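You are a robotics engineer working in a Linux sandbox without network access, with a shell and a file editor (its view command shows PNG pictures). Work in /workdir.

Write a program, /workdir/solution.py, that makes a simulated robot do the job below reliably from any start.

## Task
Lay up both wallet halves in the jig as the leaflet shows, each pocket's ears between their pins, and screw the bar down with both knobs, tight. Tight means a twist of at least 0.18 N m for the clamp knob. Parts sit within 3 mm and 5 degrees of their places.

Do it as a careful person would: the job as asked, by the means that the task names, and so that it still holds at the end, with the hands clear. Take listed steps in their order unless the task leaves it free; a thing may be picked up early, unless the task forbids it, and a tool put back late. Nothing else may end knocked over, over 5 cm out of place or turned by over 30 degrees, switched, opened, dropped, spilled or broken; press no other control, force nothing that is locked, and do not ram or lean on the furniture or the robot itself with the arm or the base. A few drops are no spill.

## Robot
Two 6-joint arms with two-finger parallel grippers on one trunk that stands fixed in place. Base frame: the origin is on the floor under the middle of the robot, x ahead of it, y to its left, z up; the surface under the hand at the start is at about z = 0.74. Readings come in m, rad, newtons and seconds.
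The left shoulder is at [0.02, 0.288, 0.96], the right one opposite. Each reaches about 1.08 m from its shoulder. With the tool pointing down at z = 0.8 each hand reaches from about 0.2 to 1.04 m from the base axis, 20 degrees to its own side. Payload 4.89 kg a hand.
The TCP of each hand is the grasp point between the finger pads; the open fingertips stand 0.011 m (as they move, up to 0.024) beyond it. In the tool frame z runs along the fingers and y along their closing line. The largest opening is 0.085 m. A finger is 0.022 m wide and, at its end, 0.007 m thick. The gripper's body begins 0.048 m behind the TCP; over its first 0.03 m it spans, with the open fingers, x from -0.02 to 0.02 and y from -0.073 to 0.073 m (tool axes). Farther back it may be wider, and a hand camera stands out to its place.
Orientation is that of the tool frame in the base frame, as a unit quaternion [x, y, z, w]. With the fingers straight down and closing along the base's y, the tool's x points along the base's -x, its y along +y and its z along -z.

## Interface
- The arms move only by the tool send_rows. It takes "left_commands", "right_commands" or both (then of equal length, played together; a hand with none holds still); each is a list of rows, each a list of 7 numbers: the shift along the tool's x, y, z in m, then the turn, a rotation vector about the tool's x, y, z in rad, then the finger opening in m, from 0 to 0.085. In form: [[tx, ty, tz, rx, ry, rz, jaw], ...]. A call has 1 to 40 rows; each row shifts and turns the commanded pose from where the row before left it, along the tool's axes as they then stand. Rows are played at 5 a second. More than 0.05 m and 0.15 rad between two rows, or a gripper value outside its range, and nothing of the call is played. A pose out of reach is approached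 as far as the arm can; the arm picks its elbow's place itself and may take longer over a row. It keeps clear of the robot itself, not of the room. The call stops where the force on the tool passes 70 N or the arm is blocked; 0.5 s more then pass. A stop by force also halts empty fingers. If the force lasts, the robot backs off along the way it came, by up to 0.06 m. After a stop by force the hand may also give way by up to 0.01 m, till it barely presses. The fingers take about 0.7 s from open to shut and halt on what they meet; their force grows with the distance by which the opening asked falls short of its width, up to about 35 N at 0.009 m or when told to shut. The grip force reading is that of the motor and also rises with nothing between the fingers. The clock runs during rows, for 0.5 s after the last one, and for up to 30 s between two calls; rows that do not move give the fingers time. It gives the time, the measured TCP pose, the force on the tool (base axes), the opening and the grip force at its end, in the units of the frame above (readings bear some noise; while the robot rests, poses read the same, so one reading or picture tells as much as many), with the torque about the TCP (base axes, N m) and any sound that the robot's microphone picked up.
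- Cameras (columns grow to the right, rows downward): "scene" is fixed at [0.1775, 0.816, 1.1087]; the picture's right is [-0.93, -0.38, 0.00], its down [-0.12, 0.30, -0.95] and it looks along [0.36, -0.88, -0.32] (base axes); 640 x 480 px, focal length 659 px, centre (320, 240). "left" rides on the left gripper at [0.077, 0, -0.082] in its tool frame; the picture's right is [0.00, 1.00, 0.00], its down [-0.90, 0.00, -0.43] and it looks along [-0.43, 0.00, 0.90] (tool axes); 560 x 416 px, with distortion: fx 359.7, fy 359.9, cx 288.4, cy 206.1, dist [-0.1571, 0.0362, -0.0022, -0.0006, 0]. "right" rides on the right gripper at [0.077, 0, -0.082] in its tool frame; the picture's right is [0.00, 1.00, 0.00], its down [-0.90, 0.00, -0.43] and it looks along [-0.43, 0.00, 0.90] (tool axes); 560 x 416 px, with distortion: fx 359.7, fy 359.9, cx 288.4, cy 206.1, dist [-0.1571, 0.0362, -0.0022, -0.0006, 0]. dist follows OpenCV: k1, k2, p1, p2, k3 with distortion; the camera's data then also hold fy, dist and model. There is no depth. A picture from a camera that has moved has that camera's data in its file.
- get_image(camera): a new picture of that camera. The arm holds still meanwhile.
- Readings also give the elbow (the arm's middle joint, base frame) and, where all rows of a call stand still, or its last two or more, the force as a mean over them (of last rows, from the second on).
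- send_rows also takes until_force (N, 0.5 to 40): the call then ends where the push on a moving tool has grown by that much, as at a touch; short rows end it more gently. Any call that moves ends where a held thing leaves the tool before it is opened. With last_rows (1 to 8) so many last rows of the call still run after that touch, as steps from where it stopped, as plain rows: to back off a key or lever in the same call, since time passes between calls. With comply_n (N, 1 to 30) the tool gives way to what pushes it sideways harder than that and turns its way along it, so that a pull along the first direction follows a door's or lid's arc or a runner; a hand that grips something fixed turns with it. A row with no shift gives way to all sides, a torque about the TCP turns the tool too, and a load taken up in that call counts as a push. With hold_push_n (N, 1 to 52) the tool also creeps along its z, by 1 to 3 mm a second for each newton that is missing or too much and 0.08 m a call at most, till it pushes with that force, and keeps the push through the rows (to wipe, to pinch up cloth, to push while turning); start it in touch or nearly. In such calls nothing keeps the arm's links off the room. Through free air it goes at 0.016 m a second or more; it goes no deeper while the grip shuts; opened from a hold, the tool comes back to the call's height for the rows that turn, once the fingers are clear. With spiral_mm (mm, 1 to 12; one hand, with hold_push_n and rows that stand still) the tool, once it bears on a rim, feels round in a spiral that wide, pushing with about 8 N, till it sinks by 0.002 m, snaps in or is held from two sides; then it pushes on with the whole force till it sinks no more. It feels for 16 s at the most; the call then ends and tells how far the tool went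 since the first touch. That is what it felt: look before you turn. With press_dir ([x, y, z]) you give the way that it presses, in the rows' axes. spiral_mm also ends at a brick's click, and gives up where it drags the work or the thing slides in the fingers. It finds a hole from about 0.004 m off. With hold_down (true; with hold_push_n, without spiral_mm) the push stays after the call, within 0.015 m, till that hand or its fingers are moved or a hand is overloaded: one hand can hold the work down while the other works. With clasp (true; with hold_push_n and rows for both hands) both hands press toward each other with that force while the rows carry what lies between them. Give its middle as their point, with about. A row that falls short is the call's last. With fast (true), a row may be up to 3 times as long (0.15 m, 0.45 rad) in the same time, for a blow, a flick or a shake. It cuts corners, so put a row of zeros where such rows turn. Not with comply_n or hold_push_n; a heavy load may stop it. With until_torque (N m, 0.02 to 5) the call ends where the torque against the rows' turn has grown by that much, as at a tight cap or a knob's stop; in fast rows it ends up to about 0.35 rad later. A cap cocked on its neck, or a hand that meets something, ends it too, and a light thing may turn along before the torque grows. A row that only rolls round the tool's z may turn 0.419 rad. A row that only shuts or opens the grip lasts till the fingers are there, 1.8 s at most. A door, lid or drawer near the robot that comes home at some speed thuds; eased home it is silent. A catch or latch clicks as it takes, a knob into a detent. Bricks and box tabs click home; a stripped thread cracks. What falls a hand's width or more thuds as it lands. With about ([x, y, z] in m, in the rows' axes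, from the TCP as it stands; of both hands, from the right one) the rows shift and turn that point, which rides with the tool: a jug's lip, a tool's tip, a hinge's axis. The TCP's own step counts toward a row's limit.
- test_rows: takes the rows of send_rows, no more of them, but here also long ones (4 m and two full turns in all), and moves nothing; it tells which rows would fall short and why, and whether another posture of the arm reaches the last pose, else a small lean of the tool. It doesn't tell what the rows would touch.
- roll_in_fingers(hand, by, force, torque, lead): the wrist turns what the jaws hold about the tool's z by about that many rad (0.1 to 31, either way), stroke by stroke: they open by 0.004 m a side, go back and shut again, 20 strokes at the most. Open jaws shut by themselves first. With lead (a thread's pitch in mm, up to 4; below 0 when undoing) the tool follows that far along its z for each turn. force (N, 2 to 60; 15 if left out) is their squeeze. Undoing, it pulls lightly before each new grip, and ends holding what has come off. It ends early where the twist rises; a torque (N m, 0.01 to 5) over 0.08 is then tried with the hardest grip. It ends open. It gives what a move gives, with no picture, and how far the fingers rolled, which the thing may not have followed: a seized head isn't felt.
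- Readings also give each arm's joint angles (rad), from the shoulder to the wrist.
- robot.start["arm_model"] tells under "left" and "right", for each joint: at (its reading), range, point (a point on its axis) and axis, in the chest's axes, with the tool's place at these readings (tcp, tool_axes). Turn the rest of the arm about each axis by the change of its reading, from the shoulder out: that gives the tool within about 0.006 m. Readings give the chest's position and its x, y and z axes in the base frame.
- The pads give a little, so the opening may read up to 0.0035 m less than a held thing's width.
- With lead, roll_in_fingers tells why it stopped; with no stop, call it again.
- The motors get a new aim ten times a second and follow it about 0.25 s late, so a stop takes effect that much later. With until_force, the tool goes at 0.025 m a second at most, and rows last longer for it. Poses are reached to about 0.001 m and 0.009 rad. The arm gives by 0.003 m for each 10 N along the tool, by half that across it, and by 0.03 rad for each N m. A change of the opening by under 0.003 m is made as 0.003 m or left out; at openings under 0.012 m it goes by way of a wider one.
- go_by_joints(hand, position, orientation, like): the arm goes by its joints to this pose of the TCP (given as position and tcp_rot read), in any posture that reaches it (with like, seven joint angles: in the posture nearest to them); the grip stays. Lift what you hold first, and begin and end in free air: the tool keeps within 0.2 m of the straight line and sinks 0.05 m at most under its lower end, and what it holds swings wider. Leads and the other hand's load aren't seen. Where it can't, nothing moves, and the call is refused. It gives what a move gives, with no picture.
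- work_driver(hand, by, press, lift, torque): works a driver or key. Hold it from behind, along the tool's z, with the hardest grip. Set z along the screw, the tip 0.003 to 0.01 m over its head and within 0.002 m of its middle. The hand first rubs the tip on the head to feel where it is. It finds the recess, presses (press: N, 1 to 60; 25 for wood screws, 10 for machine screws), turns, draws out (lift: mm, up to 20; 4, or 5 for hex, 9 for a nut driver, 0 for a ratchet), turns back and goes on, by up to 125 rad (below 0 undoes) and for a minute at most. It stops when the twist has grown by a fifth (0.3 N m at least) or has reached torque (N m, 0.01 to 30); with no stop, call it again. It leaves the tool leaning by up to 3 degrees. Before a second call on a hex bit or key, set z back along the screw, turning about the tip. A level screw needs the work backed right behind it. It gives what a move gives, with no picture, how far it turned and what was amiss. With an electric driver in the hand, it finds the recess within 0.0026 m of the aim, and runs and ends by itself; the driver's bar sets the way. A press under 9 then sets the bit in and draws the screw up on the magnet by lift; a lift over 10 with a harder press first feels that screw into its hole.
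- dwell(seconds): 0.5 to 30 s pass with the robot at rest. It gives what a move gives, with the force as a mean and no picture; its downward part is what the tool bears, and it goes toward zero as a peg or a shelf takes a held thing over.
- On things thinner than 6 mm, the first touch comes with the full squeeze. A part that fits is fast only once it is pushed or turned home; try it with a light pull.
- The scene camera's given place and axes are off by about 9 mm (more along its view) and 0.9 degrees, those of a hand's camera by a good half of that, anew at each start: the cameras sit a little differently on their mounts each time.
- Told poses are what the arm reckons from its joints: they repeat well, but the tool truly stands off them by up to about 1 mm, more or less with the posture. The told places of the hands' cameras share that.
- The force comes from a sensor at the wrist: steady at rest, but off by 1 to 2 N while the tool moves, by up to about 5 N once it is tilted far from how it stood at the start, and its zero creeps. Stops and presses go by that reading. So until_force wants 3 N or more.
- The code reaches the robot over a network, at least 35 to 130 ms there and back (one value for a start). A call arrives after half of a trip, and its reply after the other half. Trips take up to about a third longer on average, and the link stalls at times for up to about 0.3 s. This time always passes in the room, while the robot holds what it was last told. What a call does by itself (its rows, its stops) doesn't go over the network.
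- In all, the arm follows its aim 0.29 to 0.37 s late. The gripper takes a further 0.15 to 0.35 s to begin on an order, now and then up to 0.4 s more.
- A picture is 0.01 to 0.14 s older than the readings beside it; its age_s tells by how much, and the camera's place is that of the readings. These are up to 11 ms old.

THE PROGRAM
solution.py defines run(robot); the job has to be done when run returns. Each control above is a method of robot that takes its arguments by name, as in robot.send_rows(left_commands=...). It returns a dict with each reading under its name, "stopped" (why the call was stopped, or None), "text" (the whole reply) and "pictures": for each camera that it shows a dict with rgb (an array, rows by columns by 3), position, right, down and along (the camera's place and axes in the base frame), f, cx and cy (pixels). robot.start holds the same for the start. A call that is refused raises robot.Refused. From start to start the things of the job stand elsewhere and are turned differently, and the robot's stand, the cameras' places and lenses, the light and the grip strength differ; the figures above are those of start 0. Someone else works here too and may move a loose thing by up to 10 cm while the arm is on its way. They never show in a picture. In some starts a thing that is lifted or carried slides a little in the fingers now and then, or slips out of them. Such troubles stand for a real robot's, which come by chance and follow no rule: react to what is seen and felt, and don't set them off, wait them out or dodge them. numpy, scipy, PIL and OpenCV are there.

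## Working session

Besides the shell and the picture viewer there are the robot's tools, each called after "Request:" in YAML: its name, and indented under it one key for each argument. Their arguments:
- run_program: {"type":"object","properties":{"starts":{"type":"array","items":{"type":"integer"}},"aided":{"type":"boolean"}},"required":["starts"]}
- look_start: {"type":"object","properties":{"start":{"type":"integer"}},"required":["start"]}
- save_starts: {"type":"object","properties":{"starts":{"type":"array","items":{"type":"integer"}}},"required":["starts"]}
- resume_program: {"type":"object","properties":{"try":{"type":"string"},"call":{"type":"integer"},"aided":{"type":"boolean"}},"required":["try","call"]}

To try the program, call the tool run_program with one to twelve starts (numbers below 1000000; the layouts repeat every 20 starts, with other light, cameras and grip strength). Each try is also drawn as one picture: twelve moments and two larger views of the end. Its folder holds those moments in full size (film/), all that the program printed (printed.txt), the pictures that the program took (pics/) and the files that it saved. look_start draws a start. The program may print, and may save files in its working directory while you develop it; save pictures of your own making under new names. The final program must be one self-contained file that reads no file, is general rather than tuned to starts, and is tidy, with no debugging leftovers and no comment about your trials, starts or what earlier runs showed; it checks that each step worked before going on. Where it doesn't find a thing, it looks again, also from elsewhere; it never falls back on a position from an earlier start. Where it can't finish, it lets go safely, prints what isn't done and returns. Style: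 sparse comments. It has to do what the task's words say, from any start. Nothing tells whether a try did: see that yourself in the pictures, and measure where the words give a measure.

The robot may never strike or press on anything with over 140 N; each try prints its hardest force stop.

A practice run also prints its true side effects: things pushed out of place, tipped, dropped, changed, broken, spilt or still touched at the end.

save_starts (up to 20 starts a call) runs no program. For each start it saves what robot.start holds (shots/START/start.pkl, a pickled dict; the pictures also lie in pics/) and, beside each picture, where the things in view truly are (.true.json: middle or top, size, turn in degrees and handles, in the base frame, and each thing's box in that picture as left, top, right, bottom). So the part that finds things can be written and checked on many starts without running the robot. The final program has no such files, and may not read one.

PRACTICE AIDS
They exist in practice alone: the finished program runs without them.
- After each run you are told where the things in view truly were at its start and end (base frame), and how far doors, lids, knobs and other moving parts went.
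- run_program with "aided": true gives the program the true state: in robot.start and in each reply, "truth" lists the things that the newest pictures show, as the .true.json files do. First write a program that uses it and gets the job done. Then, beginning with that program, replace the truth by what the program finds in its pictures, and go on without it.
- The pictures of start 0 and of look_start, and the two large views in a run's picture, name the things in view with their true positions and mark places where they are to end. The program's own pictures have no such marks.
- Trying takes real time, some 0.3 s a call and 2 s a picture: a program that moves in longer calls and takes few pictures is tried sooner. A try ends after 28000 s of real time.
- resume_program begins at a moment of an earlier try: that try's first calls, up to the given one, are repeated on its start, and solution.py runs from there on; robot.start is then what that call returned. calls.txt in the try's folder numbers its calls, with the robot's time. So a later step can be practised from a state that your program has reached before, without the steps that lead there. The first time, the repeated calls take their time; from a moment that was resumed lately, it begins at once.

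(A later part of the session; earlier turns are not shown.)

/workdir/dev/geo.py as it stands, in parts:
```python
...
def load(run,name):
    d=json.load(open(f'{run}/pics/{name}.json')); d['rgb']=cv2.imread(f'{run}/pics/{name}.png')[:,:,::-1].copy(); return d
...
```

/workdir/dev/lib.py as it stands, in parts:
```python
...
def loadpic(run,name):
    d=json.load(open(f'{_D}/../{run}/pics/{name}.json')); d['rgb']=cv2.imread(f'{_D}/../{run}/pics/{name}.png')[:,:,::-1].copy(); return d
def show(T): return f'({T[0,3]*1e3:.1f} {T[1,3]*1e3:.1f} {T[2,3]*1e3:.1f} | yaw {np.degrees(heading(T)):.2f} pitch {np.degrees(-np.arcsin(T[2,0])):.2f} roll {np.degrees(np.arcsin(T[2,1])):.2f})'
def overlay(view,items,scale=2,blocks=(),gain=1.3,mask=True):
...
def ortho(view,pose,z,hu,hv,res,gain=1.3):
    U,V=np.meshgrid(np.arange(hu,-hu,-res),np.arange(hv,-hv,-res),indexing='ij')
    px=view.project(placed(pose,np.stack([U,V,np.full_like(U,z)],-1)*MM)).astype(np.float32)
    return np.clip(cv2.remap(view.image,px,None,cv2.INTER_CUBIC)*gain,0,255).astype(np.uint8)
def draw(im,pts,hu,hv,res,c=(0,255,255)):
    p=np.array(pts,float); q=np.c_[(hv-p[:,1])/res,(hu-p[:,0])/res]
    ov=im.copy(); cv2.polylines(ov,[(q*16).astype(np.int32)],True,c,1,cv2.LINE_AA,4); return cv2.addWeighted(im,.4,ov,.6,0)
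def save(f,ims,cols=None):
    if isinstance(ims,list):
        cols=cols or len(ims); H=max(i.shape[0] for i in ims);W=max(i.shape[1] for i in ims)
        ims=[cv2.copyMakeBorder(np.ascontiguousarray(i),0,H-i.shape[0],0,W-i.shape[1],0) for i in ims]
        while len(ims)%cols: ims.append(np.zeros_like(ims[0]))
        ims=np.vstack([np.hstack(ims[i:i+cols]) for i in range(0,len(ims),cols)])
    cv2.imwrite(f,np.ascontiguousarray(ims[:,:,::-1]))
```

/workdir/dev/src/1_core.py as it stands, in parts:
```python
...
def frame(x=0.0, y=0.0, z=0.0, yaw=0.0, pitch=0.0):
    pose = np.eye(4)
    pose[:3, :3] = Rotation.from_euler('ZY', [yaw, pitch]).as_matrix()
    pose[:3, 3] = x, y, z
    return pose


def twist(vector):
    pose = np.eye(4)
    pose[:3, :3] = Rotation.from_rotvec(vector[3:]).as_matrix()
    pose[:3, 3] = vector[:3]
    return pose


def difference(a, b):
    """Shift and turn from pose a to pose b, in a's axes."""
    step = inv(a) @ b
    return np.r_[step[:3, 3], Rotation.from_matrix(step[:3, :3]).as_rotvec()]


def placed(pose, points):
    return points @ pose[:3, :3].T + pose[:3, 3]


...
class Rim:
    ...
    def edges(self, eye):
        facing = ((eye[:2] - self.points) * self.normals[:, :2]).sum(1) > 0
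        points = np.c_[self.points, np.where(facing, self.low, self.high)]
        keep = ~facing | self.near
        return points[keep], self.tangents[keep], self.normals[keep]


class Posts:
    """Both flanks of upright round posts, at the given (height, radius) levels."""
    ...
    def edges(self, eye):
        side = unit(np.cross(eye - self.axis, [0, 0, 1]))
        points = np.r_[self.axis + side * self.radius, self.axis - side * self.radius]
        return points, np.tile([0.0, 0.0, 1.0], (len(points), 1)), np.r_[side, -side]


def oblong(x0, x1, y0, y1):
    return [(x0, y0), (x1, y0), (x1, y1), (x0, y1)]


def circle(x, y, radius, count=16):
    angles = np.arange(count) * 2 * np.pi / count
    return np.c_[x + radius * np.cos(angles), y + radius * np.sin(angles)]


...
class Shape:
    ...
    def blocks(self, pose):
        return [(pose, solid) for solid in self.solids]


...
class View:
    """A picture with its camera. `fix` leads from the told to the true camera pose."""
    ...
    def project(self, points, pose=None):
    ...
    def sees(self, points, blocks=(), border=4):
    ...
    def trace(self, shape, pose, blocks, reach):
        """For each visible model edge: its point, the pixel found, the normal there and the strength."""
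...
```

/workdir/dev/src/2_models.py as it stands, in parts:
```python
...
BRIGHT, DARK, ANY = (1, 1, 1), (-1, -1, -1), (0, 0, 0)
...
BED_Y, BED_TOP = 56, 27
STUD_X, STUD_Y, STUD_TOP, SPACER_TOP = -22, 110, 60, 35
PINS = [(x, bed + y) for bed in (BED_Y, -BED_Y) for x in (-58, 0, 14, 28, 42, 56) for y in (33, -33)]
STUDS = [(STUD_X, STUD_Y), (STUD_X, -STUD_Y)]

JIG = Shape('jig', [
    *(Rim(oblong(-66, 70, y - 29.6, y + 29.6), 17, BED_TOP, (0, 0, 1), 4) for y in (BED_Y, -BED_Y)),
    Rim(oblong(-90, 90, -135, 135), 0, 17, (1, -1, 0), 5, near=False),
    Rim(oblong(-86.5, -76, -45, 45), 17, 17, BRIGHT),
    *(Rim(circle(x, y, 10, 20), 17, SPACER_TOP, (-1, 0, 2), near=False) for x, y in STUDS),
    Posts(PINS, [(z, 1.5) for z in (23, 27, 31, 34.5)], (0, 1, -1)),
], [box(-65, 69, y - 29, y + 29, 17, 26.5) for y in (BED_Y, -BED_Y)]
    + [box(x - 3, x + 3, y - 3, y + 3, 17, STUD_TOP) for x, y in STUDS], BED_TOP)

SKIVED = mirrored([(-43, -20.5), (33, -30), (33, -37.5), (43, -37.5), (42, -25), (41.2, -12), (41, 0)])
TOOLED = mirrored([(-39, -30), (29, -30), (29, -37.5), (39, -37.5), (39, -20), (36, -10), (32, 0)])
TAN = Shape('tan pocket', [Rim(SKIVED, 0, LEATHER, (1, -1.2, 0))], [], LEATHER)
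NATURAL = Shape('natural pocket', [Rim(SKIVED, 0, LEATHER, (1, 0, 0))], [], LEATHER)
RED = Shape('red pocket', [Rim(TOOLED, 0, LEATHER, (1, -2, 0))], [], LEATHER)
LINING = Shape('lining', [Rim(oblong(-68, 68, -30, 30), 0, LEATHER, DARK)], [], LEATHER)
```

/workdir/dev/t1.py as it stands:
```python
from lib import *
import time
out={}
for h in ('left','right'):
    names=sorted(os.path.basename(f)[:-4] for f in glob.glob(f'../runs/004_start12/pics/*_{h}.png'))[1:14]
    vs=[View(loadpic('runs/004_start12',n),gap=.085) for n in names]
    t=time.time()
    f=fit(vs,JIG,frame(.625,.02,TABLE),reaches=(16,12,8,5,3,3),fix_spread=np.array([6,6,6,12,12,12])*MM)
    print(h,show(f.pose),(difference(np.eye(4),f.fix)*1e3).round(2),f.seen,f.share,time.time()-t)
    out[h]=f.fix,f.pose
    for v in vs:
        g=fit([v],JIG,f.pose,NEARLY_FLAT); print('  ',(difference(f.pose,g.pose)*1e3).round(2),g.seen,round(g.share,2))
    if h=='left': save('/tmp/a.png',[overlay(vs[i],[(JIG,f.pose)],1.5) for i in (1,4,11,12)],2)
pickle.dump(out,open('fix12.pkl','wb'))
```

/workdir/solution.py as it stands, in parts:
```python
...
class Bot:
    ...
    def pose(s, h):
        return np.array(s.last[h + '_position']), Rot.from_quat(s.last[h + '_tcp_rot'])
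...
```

View /tmp/a.png

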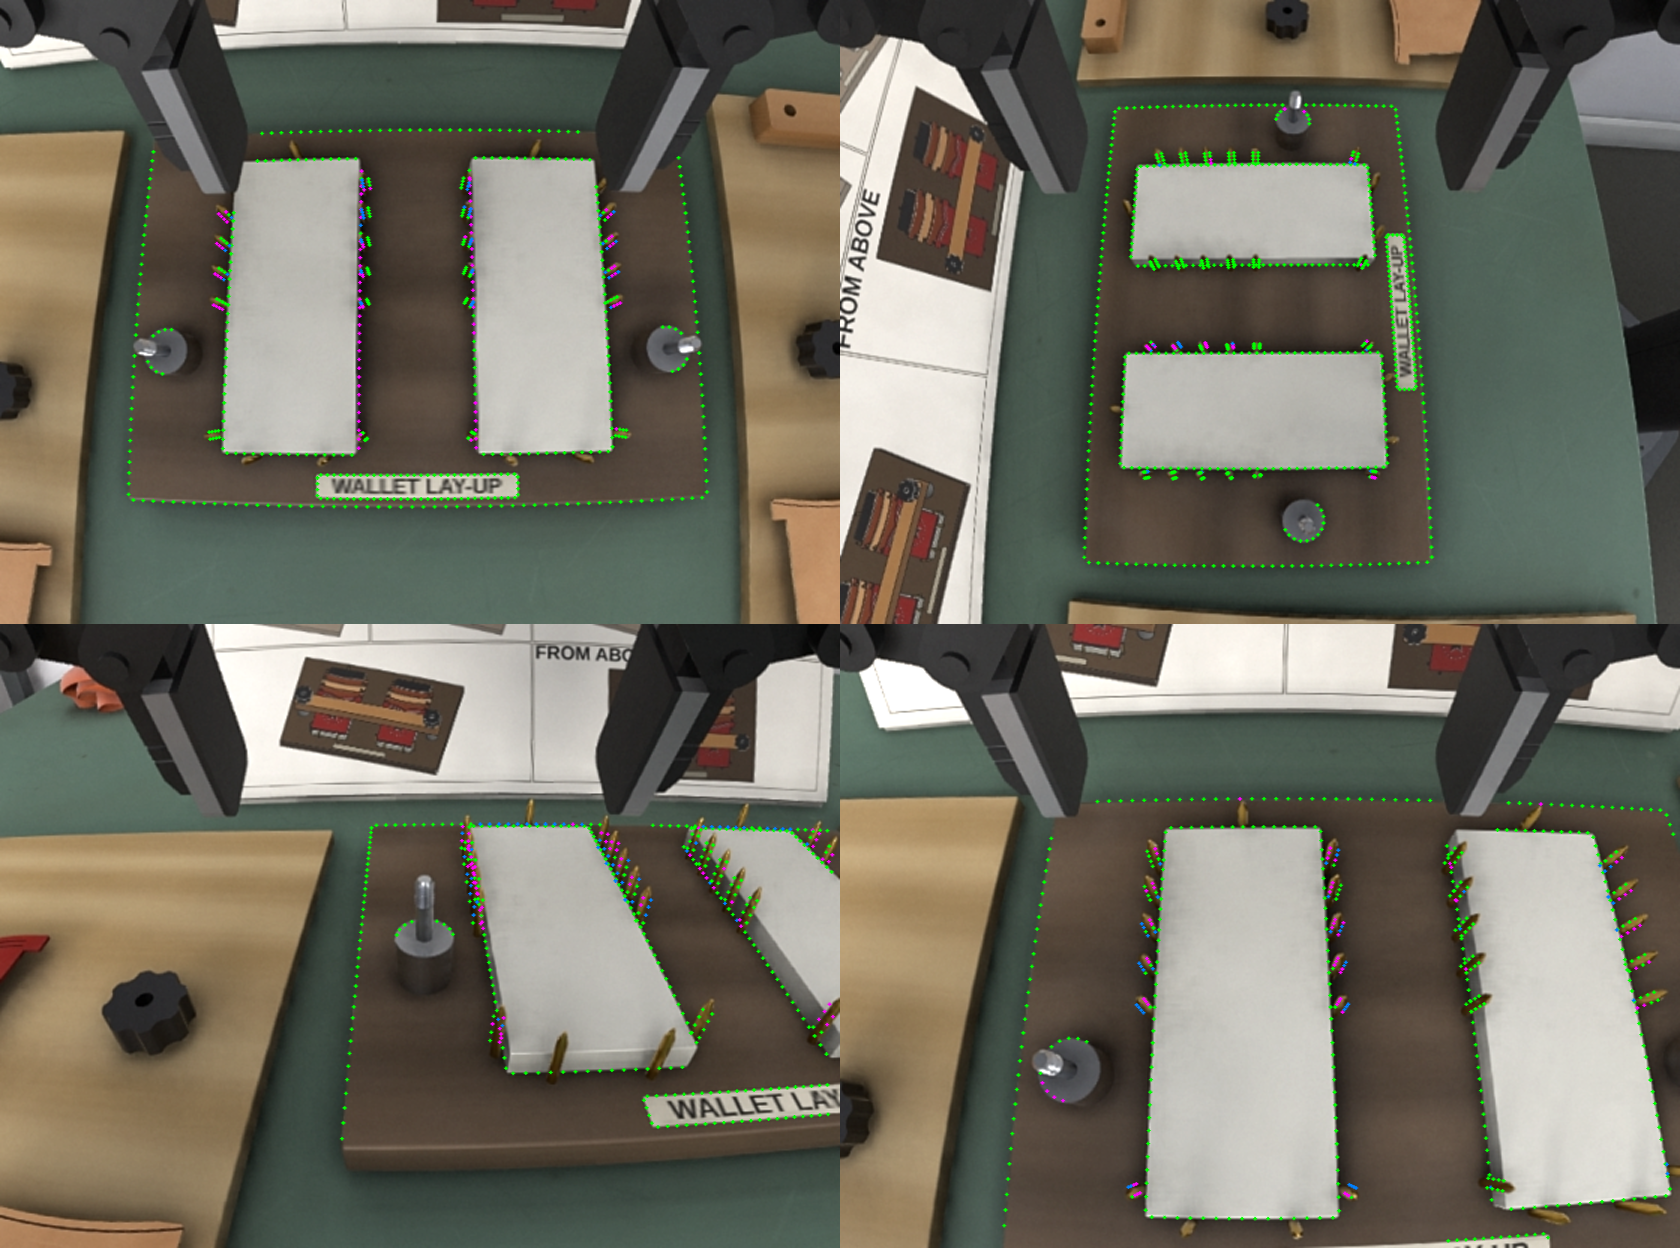

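```bash
cd /workdir/dev; cat > t2.py <<'E'
from lib import *
from scipy.optimize import least_squares
fx=pickle.load(open('fix12.pkl','rb'))
vs=[]
for h in ('left','right'):
    names=sorted(os.path.basename(f)[:-4] for f in glob.glob(f'../runs/004_start12/pics/*_{h}.png'))[1:14]
    vs+=[View(loadpic('runs/004_start12',n),fx[h][0],gap=.085) for n in names]
G=dict(bx0=-66,bx1=70,bw=29.6,by=56,bz=17.5,px=90,py=135,pz=17,lx0=-86.5,lx1=-76,ly=45,lz=17,sr=10,sz=35,sx=-22,sy=110,pv=33,pr=1.5,p0=-58,p1=0.5,p2=14.5,p3=28.5,p4=42.5,p5=56.5,e0=-68.5,e0v=17,e1=72.5)
def mk(g):
    S=lambda *f:Shape('j',list(f),[box(-65, 69, y - 29, y + 29, 17, 26.5) for y in (BED_Y, -BED_Y)]+ [box(x - 3, x + 3, y - 3, y + 3, 17, STUD_TOP) for x, y in STUDS],0)
    pins=[(g[f'p{i}'],b*g['by']+s*g['pv']) for i in range(6) for b in (1,-1) for s in (1,-1)]+[(g['e0'],b*g['by']+s*g['e0v']) for b in (1,-1) for s in (1,-1)]+[(g['e1'],b*g['by']) for b in (1,-1)]
    return S(*(Rim(oblong(g['bx0'],g['bx1'],y*g['by']-g['bw'],y*g['by']+g['bw']),g['bz'],27,(0,0,1),4.02) for y in (1,-1)),
      Rim(oblong(-g['px'],g['px'],-g['py'],g['py']),0,g['pz'],(1,-1,0),5,near=False),Rim(oblong(g['lx0'],g['lx1'],-g['ly'],g['ly']),g['lz'],g['lz'],BRIGHT,3.4),
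      *(Rim(circle(g['sx'],s*g['sy'],g['sr'],20),17,g['sz'],(-1,0,2),near=False) for s in (1,-1)),Posts(pins,[(z,g['pr']) for z in (29,31,33,35)],(0,1,-1)))
K=list(G); J=frame(.625,.02,TABLE); poses=[J.copy() for v in vs]
for it in range(7):
    sh=mk(G); rows=[];rhs=[];W=[]
    nP=len(K); H=np.zeros((nP+6*len(vs),)*2); b=np.zeros(len(H)); tot=[]
    for k,v in enumerate(vs):
        eye=placed(inv(poses[k]),v.pose[:3,3]); P0=sh.edges(eye)[0]; seen=v.sees(placed(poses[k],P0),sh.blocks(poses[k]))
        pts,found,across,st=v.trace(sh,poses[k],(),4 if it<3 else 3)
        r=lambda P,T:((v.project(placed(T,P))-found)*across).sum(1)
        r0=r(pts,poses[k]); A=np.zeros((len(r0),len(H)))
        for i,n in enumerate(K):
            P=mk({**G,n:G[n]+1e-3}).edges(eye)[0]
            if len(P)==len(P0): A[:,i]=np.clip((r(P[seen],poses[k])-r0)/1e-3,-5,5)
        for i in range(6): A[:,nP+6*k+i]=(r(pts,poses[k]@twist(np.eye(6)[i]*1e-6))-r0)/1e-3
        w=np.clip((st-1.5)/4.5,0,1)/(1+(r0/(1.5 if it<4 else .8))**2)**2; H+=(A.T*w)@A; b+=(A.T*w)@r0; tot+=list(r0[st>2])
        pr=np.array([.4,.4,.4,1.5,1.5,1.5])**-2*3; d=difference(J,poses[k])*1e3; sl=slice(nP+6*k,nP+6*k+6); H[sl,sl]+=np.diag(pr); b[sl]+=pr*d
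    H[:nP,:nP]+=np.eye(nP)*.5
    x=-np.linalg.solve(H,b)
    for i,n in enumerate(K): G[n]+=x[i]
    for k in range(len(vs)): poses[k]=poses[k]@twist(x[nP+6*k:nP+6*k+6]*1e-3)
    print(it,np.median(np.abs(tot)).round(3),{k:round(v,2) for k,v in G.items()})
D=np.array([difference(J,p)*1e3 for p in poses]); print(D.mean(0).round(2),D.std(0).round(2))
save('/tmp/a.png',[overlay(vs[i],[(mk(G),poses[i])],3)[250:1100,200:1500] for i in (11,12)],1)
E
python t2.py | sed 's/np.float64//g'
```

```text
0 0.499 {'bx0': (-65.71), 'bx1': (69.82), 'bw': (29.46), 'by': (56.24), 'bz': (17.2), 'px': (90.15), 'py': (135.1), 'pz': (16.4), 'lx0': (-86.36), 'lx1': (-75.91), 'ly': (45.26), 'lz': (16.98), 'sr': (10.15), 'sz': (35.27), 'sx': (-21.95), 'sy': (110.34), 'pv': (32.24), 'pr': (1.44), 'p0': (-58.0), 'p1': (0.62), 'p2': (14.62), 'p3': (28.7), 'p4': (42.78), 'p5': (56.79), 'e0': (-68.19), 'e0v': (16.37), 'e1': (72.25)}
1 0.22 {'bx0': (-65.67), 'bx1': (69.83), 'bw': (29.43), 'by': (56.28), 'bz': (17.14), 'px': (90.17), 'py': (135.11), 'pz': (16.31), 'lx0': (-86.35), 'lx1': (-75.9), 'ly': (45.31), 'lz': (16.94), 'sr': (10.16), 'sz': (35.29), 'sx': (-21.93), 'sy': (110.4), 'pv': (32.04), 'pr': (1.39), 'p0': (-58.03), 'p1': (0.63), 'p2': (14.65), 'p3': (28.75), 'p4': (42.85), 'p5': (56.88), 'e0': (-68.12), 'e0v': (16.19), 'e1': (72.15)}
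2 0.205 {'bx0': (-65.66), 'bx1': (69.83), 'bw': (29.42), 'by': (56.3), 'bz': (17.12), 'px': (90.17), 'py': (135.12), 'pz': (16.29), 'lx0': (-86.34), 'lx1': (-75.9), 'ly': (45.32), 'lz': (16.93), 'sr': (10.16), 'sz': (35.29), 'sx': (-21.93), 'sy': (110.41), 'pv': (31.95), 'pr': (1.35), 'p0': (-58.04), 'p1': (0.6), 'p2': (14.63), 'p3': (28.74), 'p4': (42.83), 'p5': (56.88), 'e0': (-68.09), 'e0v': (16.13), 'e1': (72.11)}
3 0.202 {'bx0': (-65.66), 'bx1': (69.83), 'bw': (29.42), 'by': (56.3), 'bz': (17.1), 'px': (90.17), 'py': (135.12), 'pz': (16.29), 'lx0': (-86.34), 'lx1': (-75.89), 'ly': (45.32), 'lz': (16.93), 'sr': (10.16), 'sz': (35.29), 'sx': (-21.92), 'sy': (110.41), 'pv': (31.9), 'pr': (1.32), 'p0': (-58.05), 'p1': (0.59), 'p2': (14.61), 'p3': (28.73), 'p4': (42.82), 'p5': (56.87), 'e0': (-68.06), 'e0v': (16.12), 'e1': (72.09)}
4 0.203 {'bx0': (-65.68), 'bx1': (69.82), 'bw': (29.46), 'by': (56.28), 'bz': (17.17), 'px': (90.18), 'py': (135.11), 'pz': (16.32), 'lx0': (-86.34), 'lx1': (-75.9), 'ly': (45.3), 'lz': (17.0), 'sr': (10.16), 'sz': (35.35), 'sx': (-21.94), 'sy': (110.39), 'pv': (31.86), 'pr': (1.3), 'p0': (-58.06), 'p1': (0.54), 'p2': (14.56), 'p3': (28.68), 'p4': (42.76), 'p5': (56.82), 'e0': (-68.04), 'e0v': (16.12), 'e1': (72.02)}
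5 0.202 {'bx0': (-65.69), 'bx1': (69.82), 'bw': (29.47), 'by': (56.27), 'bz': (17.19), 'px': (90.19), 'py': (135.11), 'pz': (16.32), 'lx0': (-86.34), 'lx1': (-75.9), 'ly': (45.3), 'lz': (17.03), 'sr': (10.16), 'sz': (35.38), 'sx': (-21.95), 'sy': (110.38), 'pv': (31.83), 'pr': (1.29), 'p0': (-58.07), 'p1': (0.52), 'p2': (14.54), 'p3': (28.66), 'p4': (42.73), 'p5': (56.78), 'e0': (-68.02), 'e0v': (16.12), 'e1': (71.99)}
6 0.2 {'bx0': (-65.69), 'bx1': (69.82), 'bw': (29.48), 'by': (56.27), 'bz': (17.2), 'px': (90.19), 'py': (135.11), 'pz': (16.32), 'lx0': (-86.34), 'lx1': (-75.9), 'ly': (45.3), 'lz': (17.04), 'sr': (10.16), 'sz': (35.39), 'sx': (-21.95), 'sy': (110.38), 'pv': (31.81), 'pr': (1.28), 'p0': (-58.07), 'p1': (0.5), 'p2': (14.52), 'p3': (28.65), 'p4': (42.71), 'p5': (56.76), 'e0': (-68.0), 'e0v': (16.11), 'e1': (71.98)}
[-0.13  0.02  0.01 -0.31 -0.1   0.75] [0.19 0.3  0.2  0.3  0.2  0.26]
```

View /tmp/a.png

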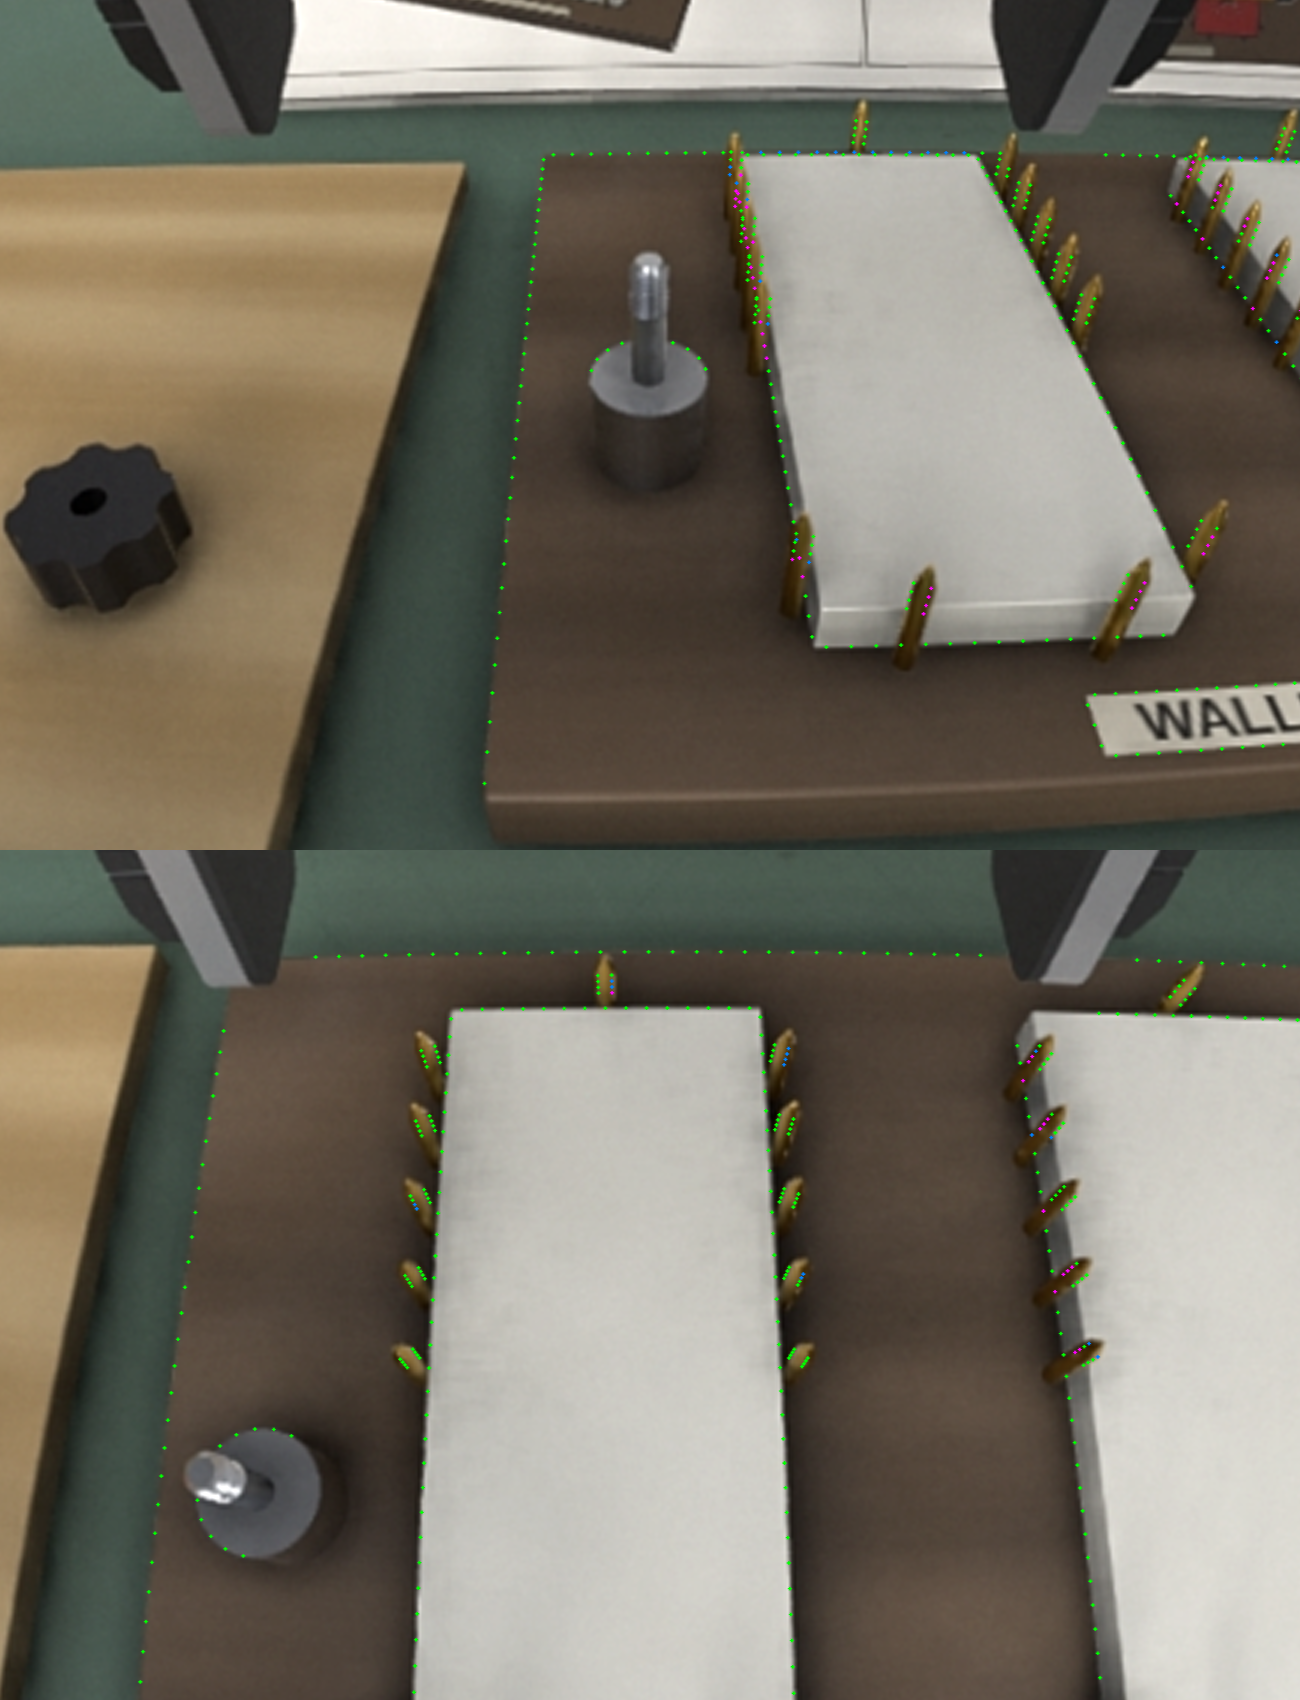

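```bash
cd /workdir/dev; python - <<'E'
s=open('src/2_models.py').read()
a=s.index('PINS ='); b=s.index('SKIVED =')
s=s[:a]+'''STUDS = [(STUD_X, STUD_Y), (STUD_X, -STUD_Y)]
PINS = [(x, bed + y) for bed in (BED_Y, -BED_Y) for x in (-57.9, 0.5, 14.5, 28.5, 42.5, 56.5)
        for y in (31.75, -31.75)]

JIG = Shape('jig', [
    *(Rim(oblong(-65.5, 69.5, y - 29.4, y + 29.4), 17, BED_TOP, (0, 0, 1), 4) for y in (BED_Y, -BED_Y)),
    Rim(oblong(-89.85, 89.85, -134.7, 134.7), 0, 16.4, (1, -1, 0), 4, near=False),
    Rim(oblong(-86, -75.6, -45.1, 45.1), 17, 17, BRIGHT),
    *(Rim(circle(x, y, 10.1, 24), 17, SPACER_TOP, (-1, 0, 2), near=False) for x, y in STUDS),
    Posts(PINS, [(31, 1.25), (34.5, 1.25)], (0, 1, -1)),
], [box(-65, 69, y - 29, y + 29, 17, 26.5) for y in (BED_Y, -BED_Y)]
    + [box(x - 3, x + 3, y - 3, y + 3, 17, STUD_TOP) for x, y in STUDS], BED_TOP)

'''+s[b:]
open('src/2_models.py','w').write(s)
E
python t1.py; cat > t3.py <<'E'
from lib import *
fx=pickle.load(open('fix12.pkl','rb'))
T={}
for c in ('scene','left','right'):
    for t in json.load(open(f'../shots/12/pics/000_{c}.true.json'))['things']: T[tuple(t['centre'])]=t
ims=[]
for n,shape,out,nm,g in (('039',TAN,SKIVED,'tan',.085),('036',NATURAL,SKIVED,'nat',.085),('106',RED,TOOLED,'red',.085),('013',LINING,oblong(-68,68,-30,30),'black',.075)):
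    v=View(loadpic('runs/005_start12',n+'_left'),fx['left'][0],gap=g)
    t=min((t for t in T.values() if t['name'].startswith(nm)),key=lambda t:norm(np.array(t['centre'])[:2]-v.tool[:2,3]))
    g=frame(*t['centre'][:2],RISER,np.radians(t['yaw']+90))
    f=fit([v],shape,g); f2=fit([v],shape,g,FREE); print(nm,show(g),show(f.pose),f.seen,f.share,show(f2.pose),f2.share)
    hu=75 if nm=='black' else 50; res=hu/400
    ims.append(draw(ortho(v,f.pose,1.6,hu,hu,res,1.6),out,hu,hu,res))
save('/tmp/a.png',ims,2)
E
python t3.py
```

```text
left (624.8 20.3 740.0 | yaw 0.05 pitch 0.00 roll -0.00) [ 1.94 -7.44 -7.84 -8.52 11.5   5.54] 6887 0.9273994482358066 0.7703592777252197
   [-0.1   0.12  0.23  0.34 -0.08  0.55] 504 0.9
   [ 0.18  0.06  0.04 -0.32 -0.63 -0.29] 550 0.87
   [-0.03  0.16  0.18 -0.27 -0.12  1.1 ] 525 0.85
   [-0.16 -0.02  0.48 -1.72  0.95 -0.42] 577 0.96
   [-0.05  0.02  0.4  -3.6   0.93 -0.75] 604 0.97
   [-0.04  0.07  0.29 -3.46  0.77 -0.14] 555 0.93
   [-0.04 -0.27 -0.13  0.29  0.37  0.56] 519 0.95
   [-0.07 -0.06 -0.08  0.45  2.18  0.47] 576 0.98
   [-0.05  0.02 -0.33  0.46  2.33 -0.3 ] 604 0.96
   [-0.03  0.23 -0.76 -1.04  2.32  0.75] 554 0.95
   [-0.09  0.15  0.1   0.15  0.31  0.26] 520 0.96
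   [-0.02  0.18 -0.01 -0.63  1.92 -0.94] 391 0.84
   [-0.03 -0.03 -0.11  0.75  0.33 -0.23] 405 0.96
right (624.9 19.6 740.0 | yaw 0.15 pitch 0.00 roll -0.00) [ 1.26  0.6  -2.18 -6.05  3.95 10.93] 6524 0.9066523605150214 0.7382113933563232
   [ 0.06 -0.04  0.07 -0.18  0.5   0.31] 500 0.91
   [-0.48  0.01  0.25  0.17 -0.7  -0.19] 495 0.9
   [ 0.45  0.31  0.01 -0.65 -0.62  0.89] 512 0.85
   [-0.24  0.09  0.31 -1.13  1.33 -0.61] 545 0.97
   [ 0.01  0.23  0.17 -2.03  0.53 -0.99] 539 0.93
   [ 0.07 -0.12  0.54 -3.07  0.16 -0.6 ] 555 0.95
   [ 0.13  0.22  0.05  0.07  0.23 -0.19] 514 0.94
   [ 0.11  0.05 -0.21 -0.25  2.07  0.5 ] 540 0.95
   [ 0.01 -0.29  0.08 -0.31  2.21 -0.06] 538 0.9
   [-0.11  0.38 -0.57 -1.03  1.66  0.47] 555 0.88
   [ 0.07 -0.13  0.08 -0.28  0.3   0.25] 511 0.94
   [ 0.05  0.07 -0.01 -0.98  0.7   1.04] 366 0.76
   [-0.24 -0.05 -0.15 -0.86  0.52 -0.03] 351 0.97
tan (475.0 335.0 758.0 | yaw -3.00 pitch 0.00 roll 0.00) (474.9 334.9 758.0 | yaw -2.87 pitch 0.00 roll 0.00) 100 0.97 (474.9 334.9 757.7 | yaw -2.86 pitch -0.17 roll 0.09) 0.95
nat (470.0 233.0 758.0 | yaw -3.00 pitch 0.00 roll 0.00) (470.3 233.0 758.0 | yaw -2.75 pitch 0.00 roll 0.00) 96 0.9895833333333334 (470.3 232.7 757.6 | yaw -2.73 pitch -0.34 roll 0.62) 0.9690721649484536
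red (589.0 329.0 758.0 | yaw -3.00 pitch 0.00 roll 0.00) (589.0 329.2 758.0 | yaw -2.85 pitch 0.00 roll 0.00) 102 0.9803921568627451 (589.1 329.2 757.8 | yaw -2.85 pitch -0.10 roll -0.01) 0.9705882352941176
black (614.0 430.0 758.0 | yaw -3.00 pitch 0.00 roll 0.00) (614.1 430.1 758.0 | yaw -2.83 pitch -0.00 roll 0.00) 94 1.0 (614.2 430.0 758.3 | yaw -2.80 pitch -0.35 roll 0.87) 0.9893617021276596
```

View /tmp/a.png

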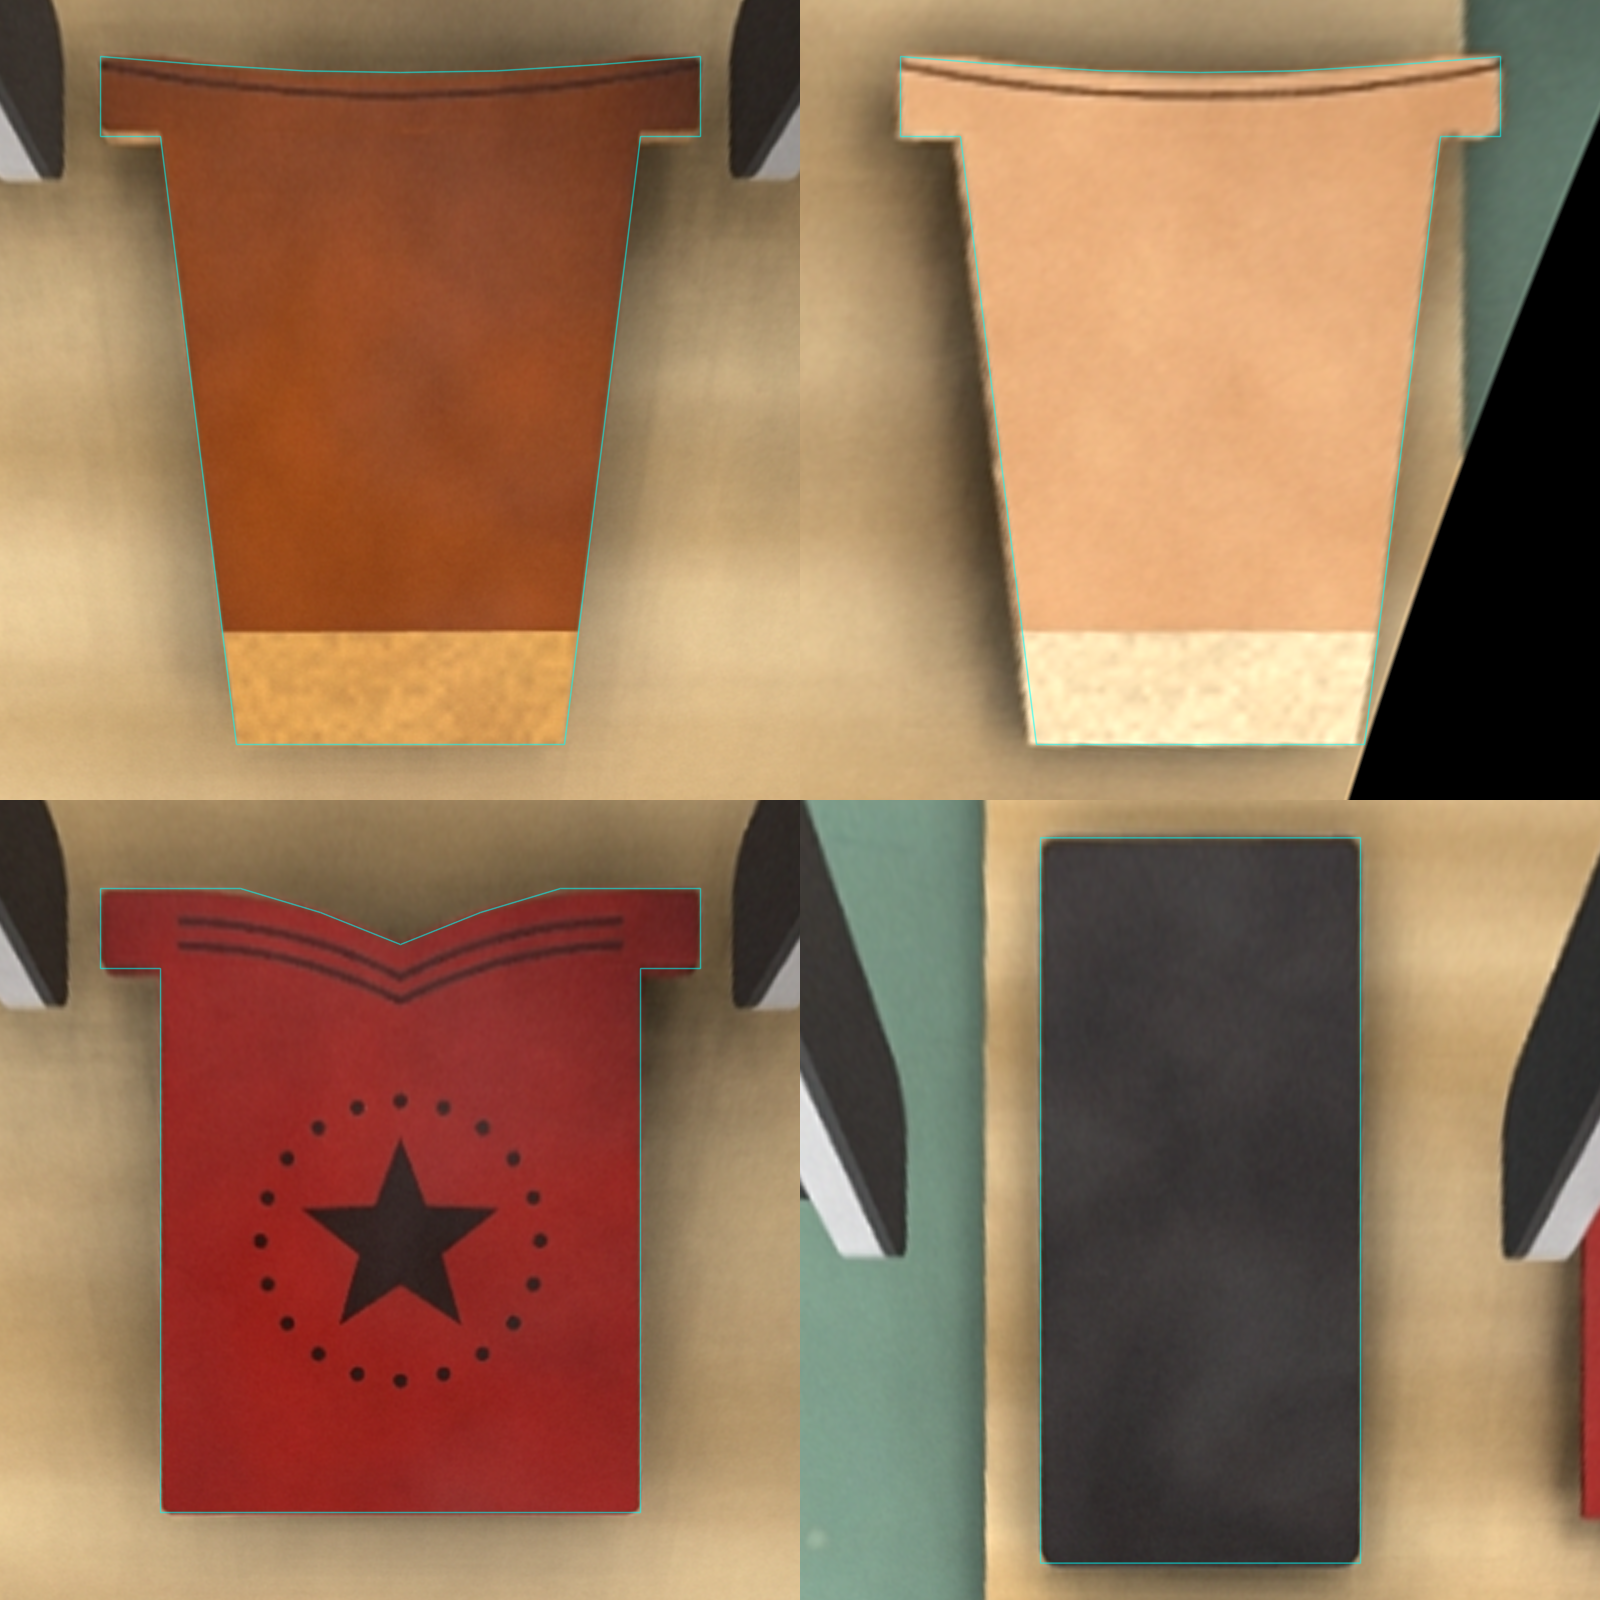

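```bash
cd /workdir/dev; cat > t4.py <<'E'
from lib import *
fx=pickle.load(open('fix12.pkl','rb'))
ims=[]
def lobes(n=48):
    a=np.arange(n)*2*np.pi/n; r=13.85+1.15*np.cos(8*a); return np.c_[r*np.cos(a),r*np.sin(a)]
for run,n,h,c,yaw in (('004','048','left',(.584,.227),-3),('004','095','right',(.598,-.184),-1),('007','264','right',(.598,-.184),-1)):
    v=View(loadpic(f'runs/{run}_start12',f'{n}_{h}'),fx[h][0],gap=.085)
    T={}
    for cc in ('scene','left','right'):
        for t in json.load(open(f'../shots/12/pics/000_{cc}.true.json'))['things']: T[tuple(t['centre'])]=t
    t=min((t for t in T.values() if 'knob' in t['name']),key=lambda t:norm(np.array(t['centre'])[:2]-v.tool[:2,3])); print(t)
    g=frame(*t['centre'][:2],BOARD,np.radians(t['yaw']+90))
    im=ortho(v,g,16,25,25,.1,2.2); ims.append(draw(draw(im,circle(0,0,15,64),25,25,.1),circle(0,0,3.2,32),25,25,.1))
t=[t for t in T.values() if 'bar' in t['name']][0]
v=View(loadpic('runs/004_start12','097_right'),fx['right'][0],gap=.085); g=frame(*t['centre'][:2],BOARD,np.radians(t['yaw']+90))
im=ortho(v,g,16,30,150,.2,1.3); im=draw(im,oblong(-12,12,-123,123),30,150,.2)
for y in (110,-110): im=draw(im,circle(0,y,3.5,32),30,150,.2)
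v=View(loadpic('runs/006_start12','226_right'),fx['right'][0],gap=.085)
im2=ortho(v,g,16,30,150,.2,1.3); im2=draw(im2,oblong(-12,12,-123,123),30,150,.2)
for y in (110,-110): im2=draw(im2,circle(0,y,3.5,32),30,150,.2)
save('/tmp/a.png',np.vstack([np.hstack(ims),im,im2]))
E
python t4.py
```

```text
{'name': 'clamp knob', 'centre': [0.584, 0.227, 0.757], 'size': [0.029, 0.029, 0.016], 'yaw': -93.0, 'tilt': 0, 'foot_top_z': [0.749, 0.765]}
{'name': 'clamp knob', 'centre': [0.603, -0.186, 0.757], 'size': [0.029, 0.029, 0.016], 'yaw': -91.0, 'tilt': 0, 'foot_top_z': [0.749, 0.765], 'box': [320, 156, 351, 188]}
{'name': 'clamp knob', 'centre': [0.603, -0.186, 0.757], 'size': [0.029, 0.029, 0.016], 'yaw': -91.0, 'tilt': 0, 'foot_top_z': [0.749, 0.765], 'box': [320, 156, 351, 188]}
```

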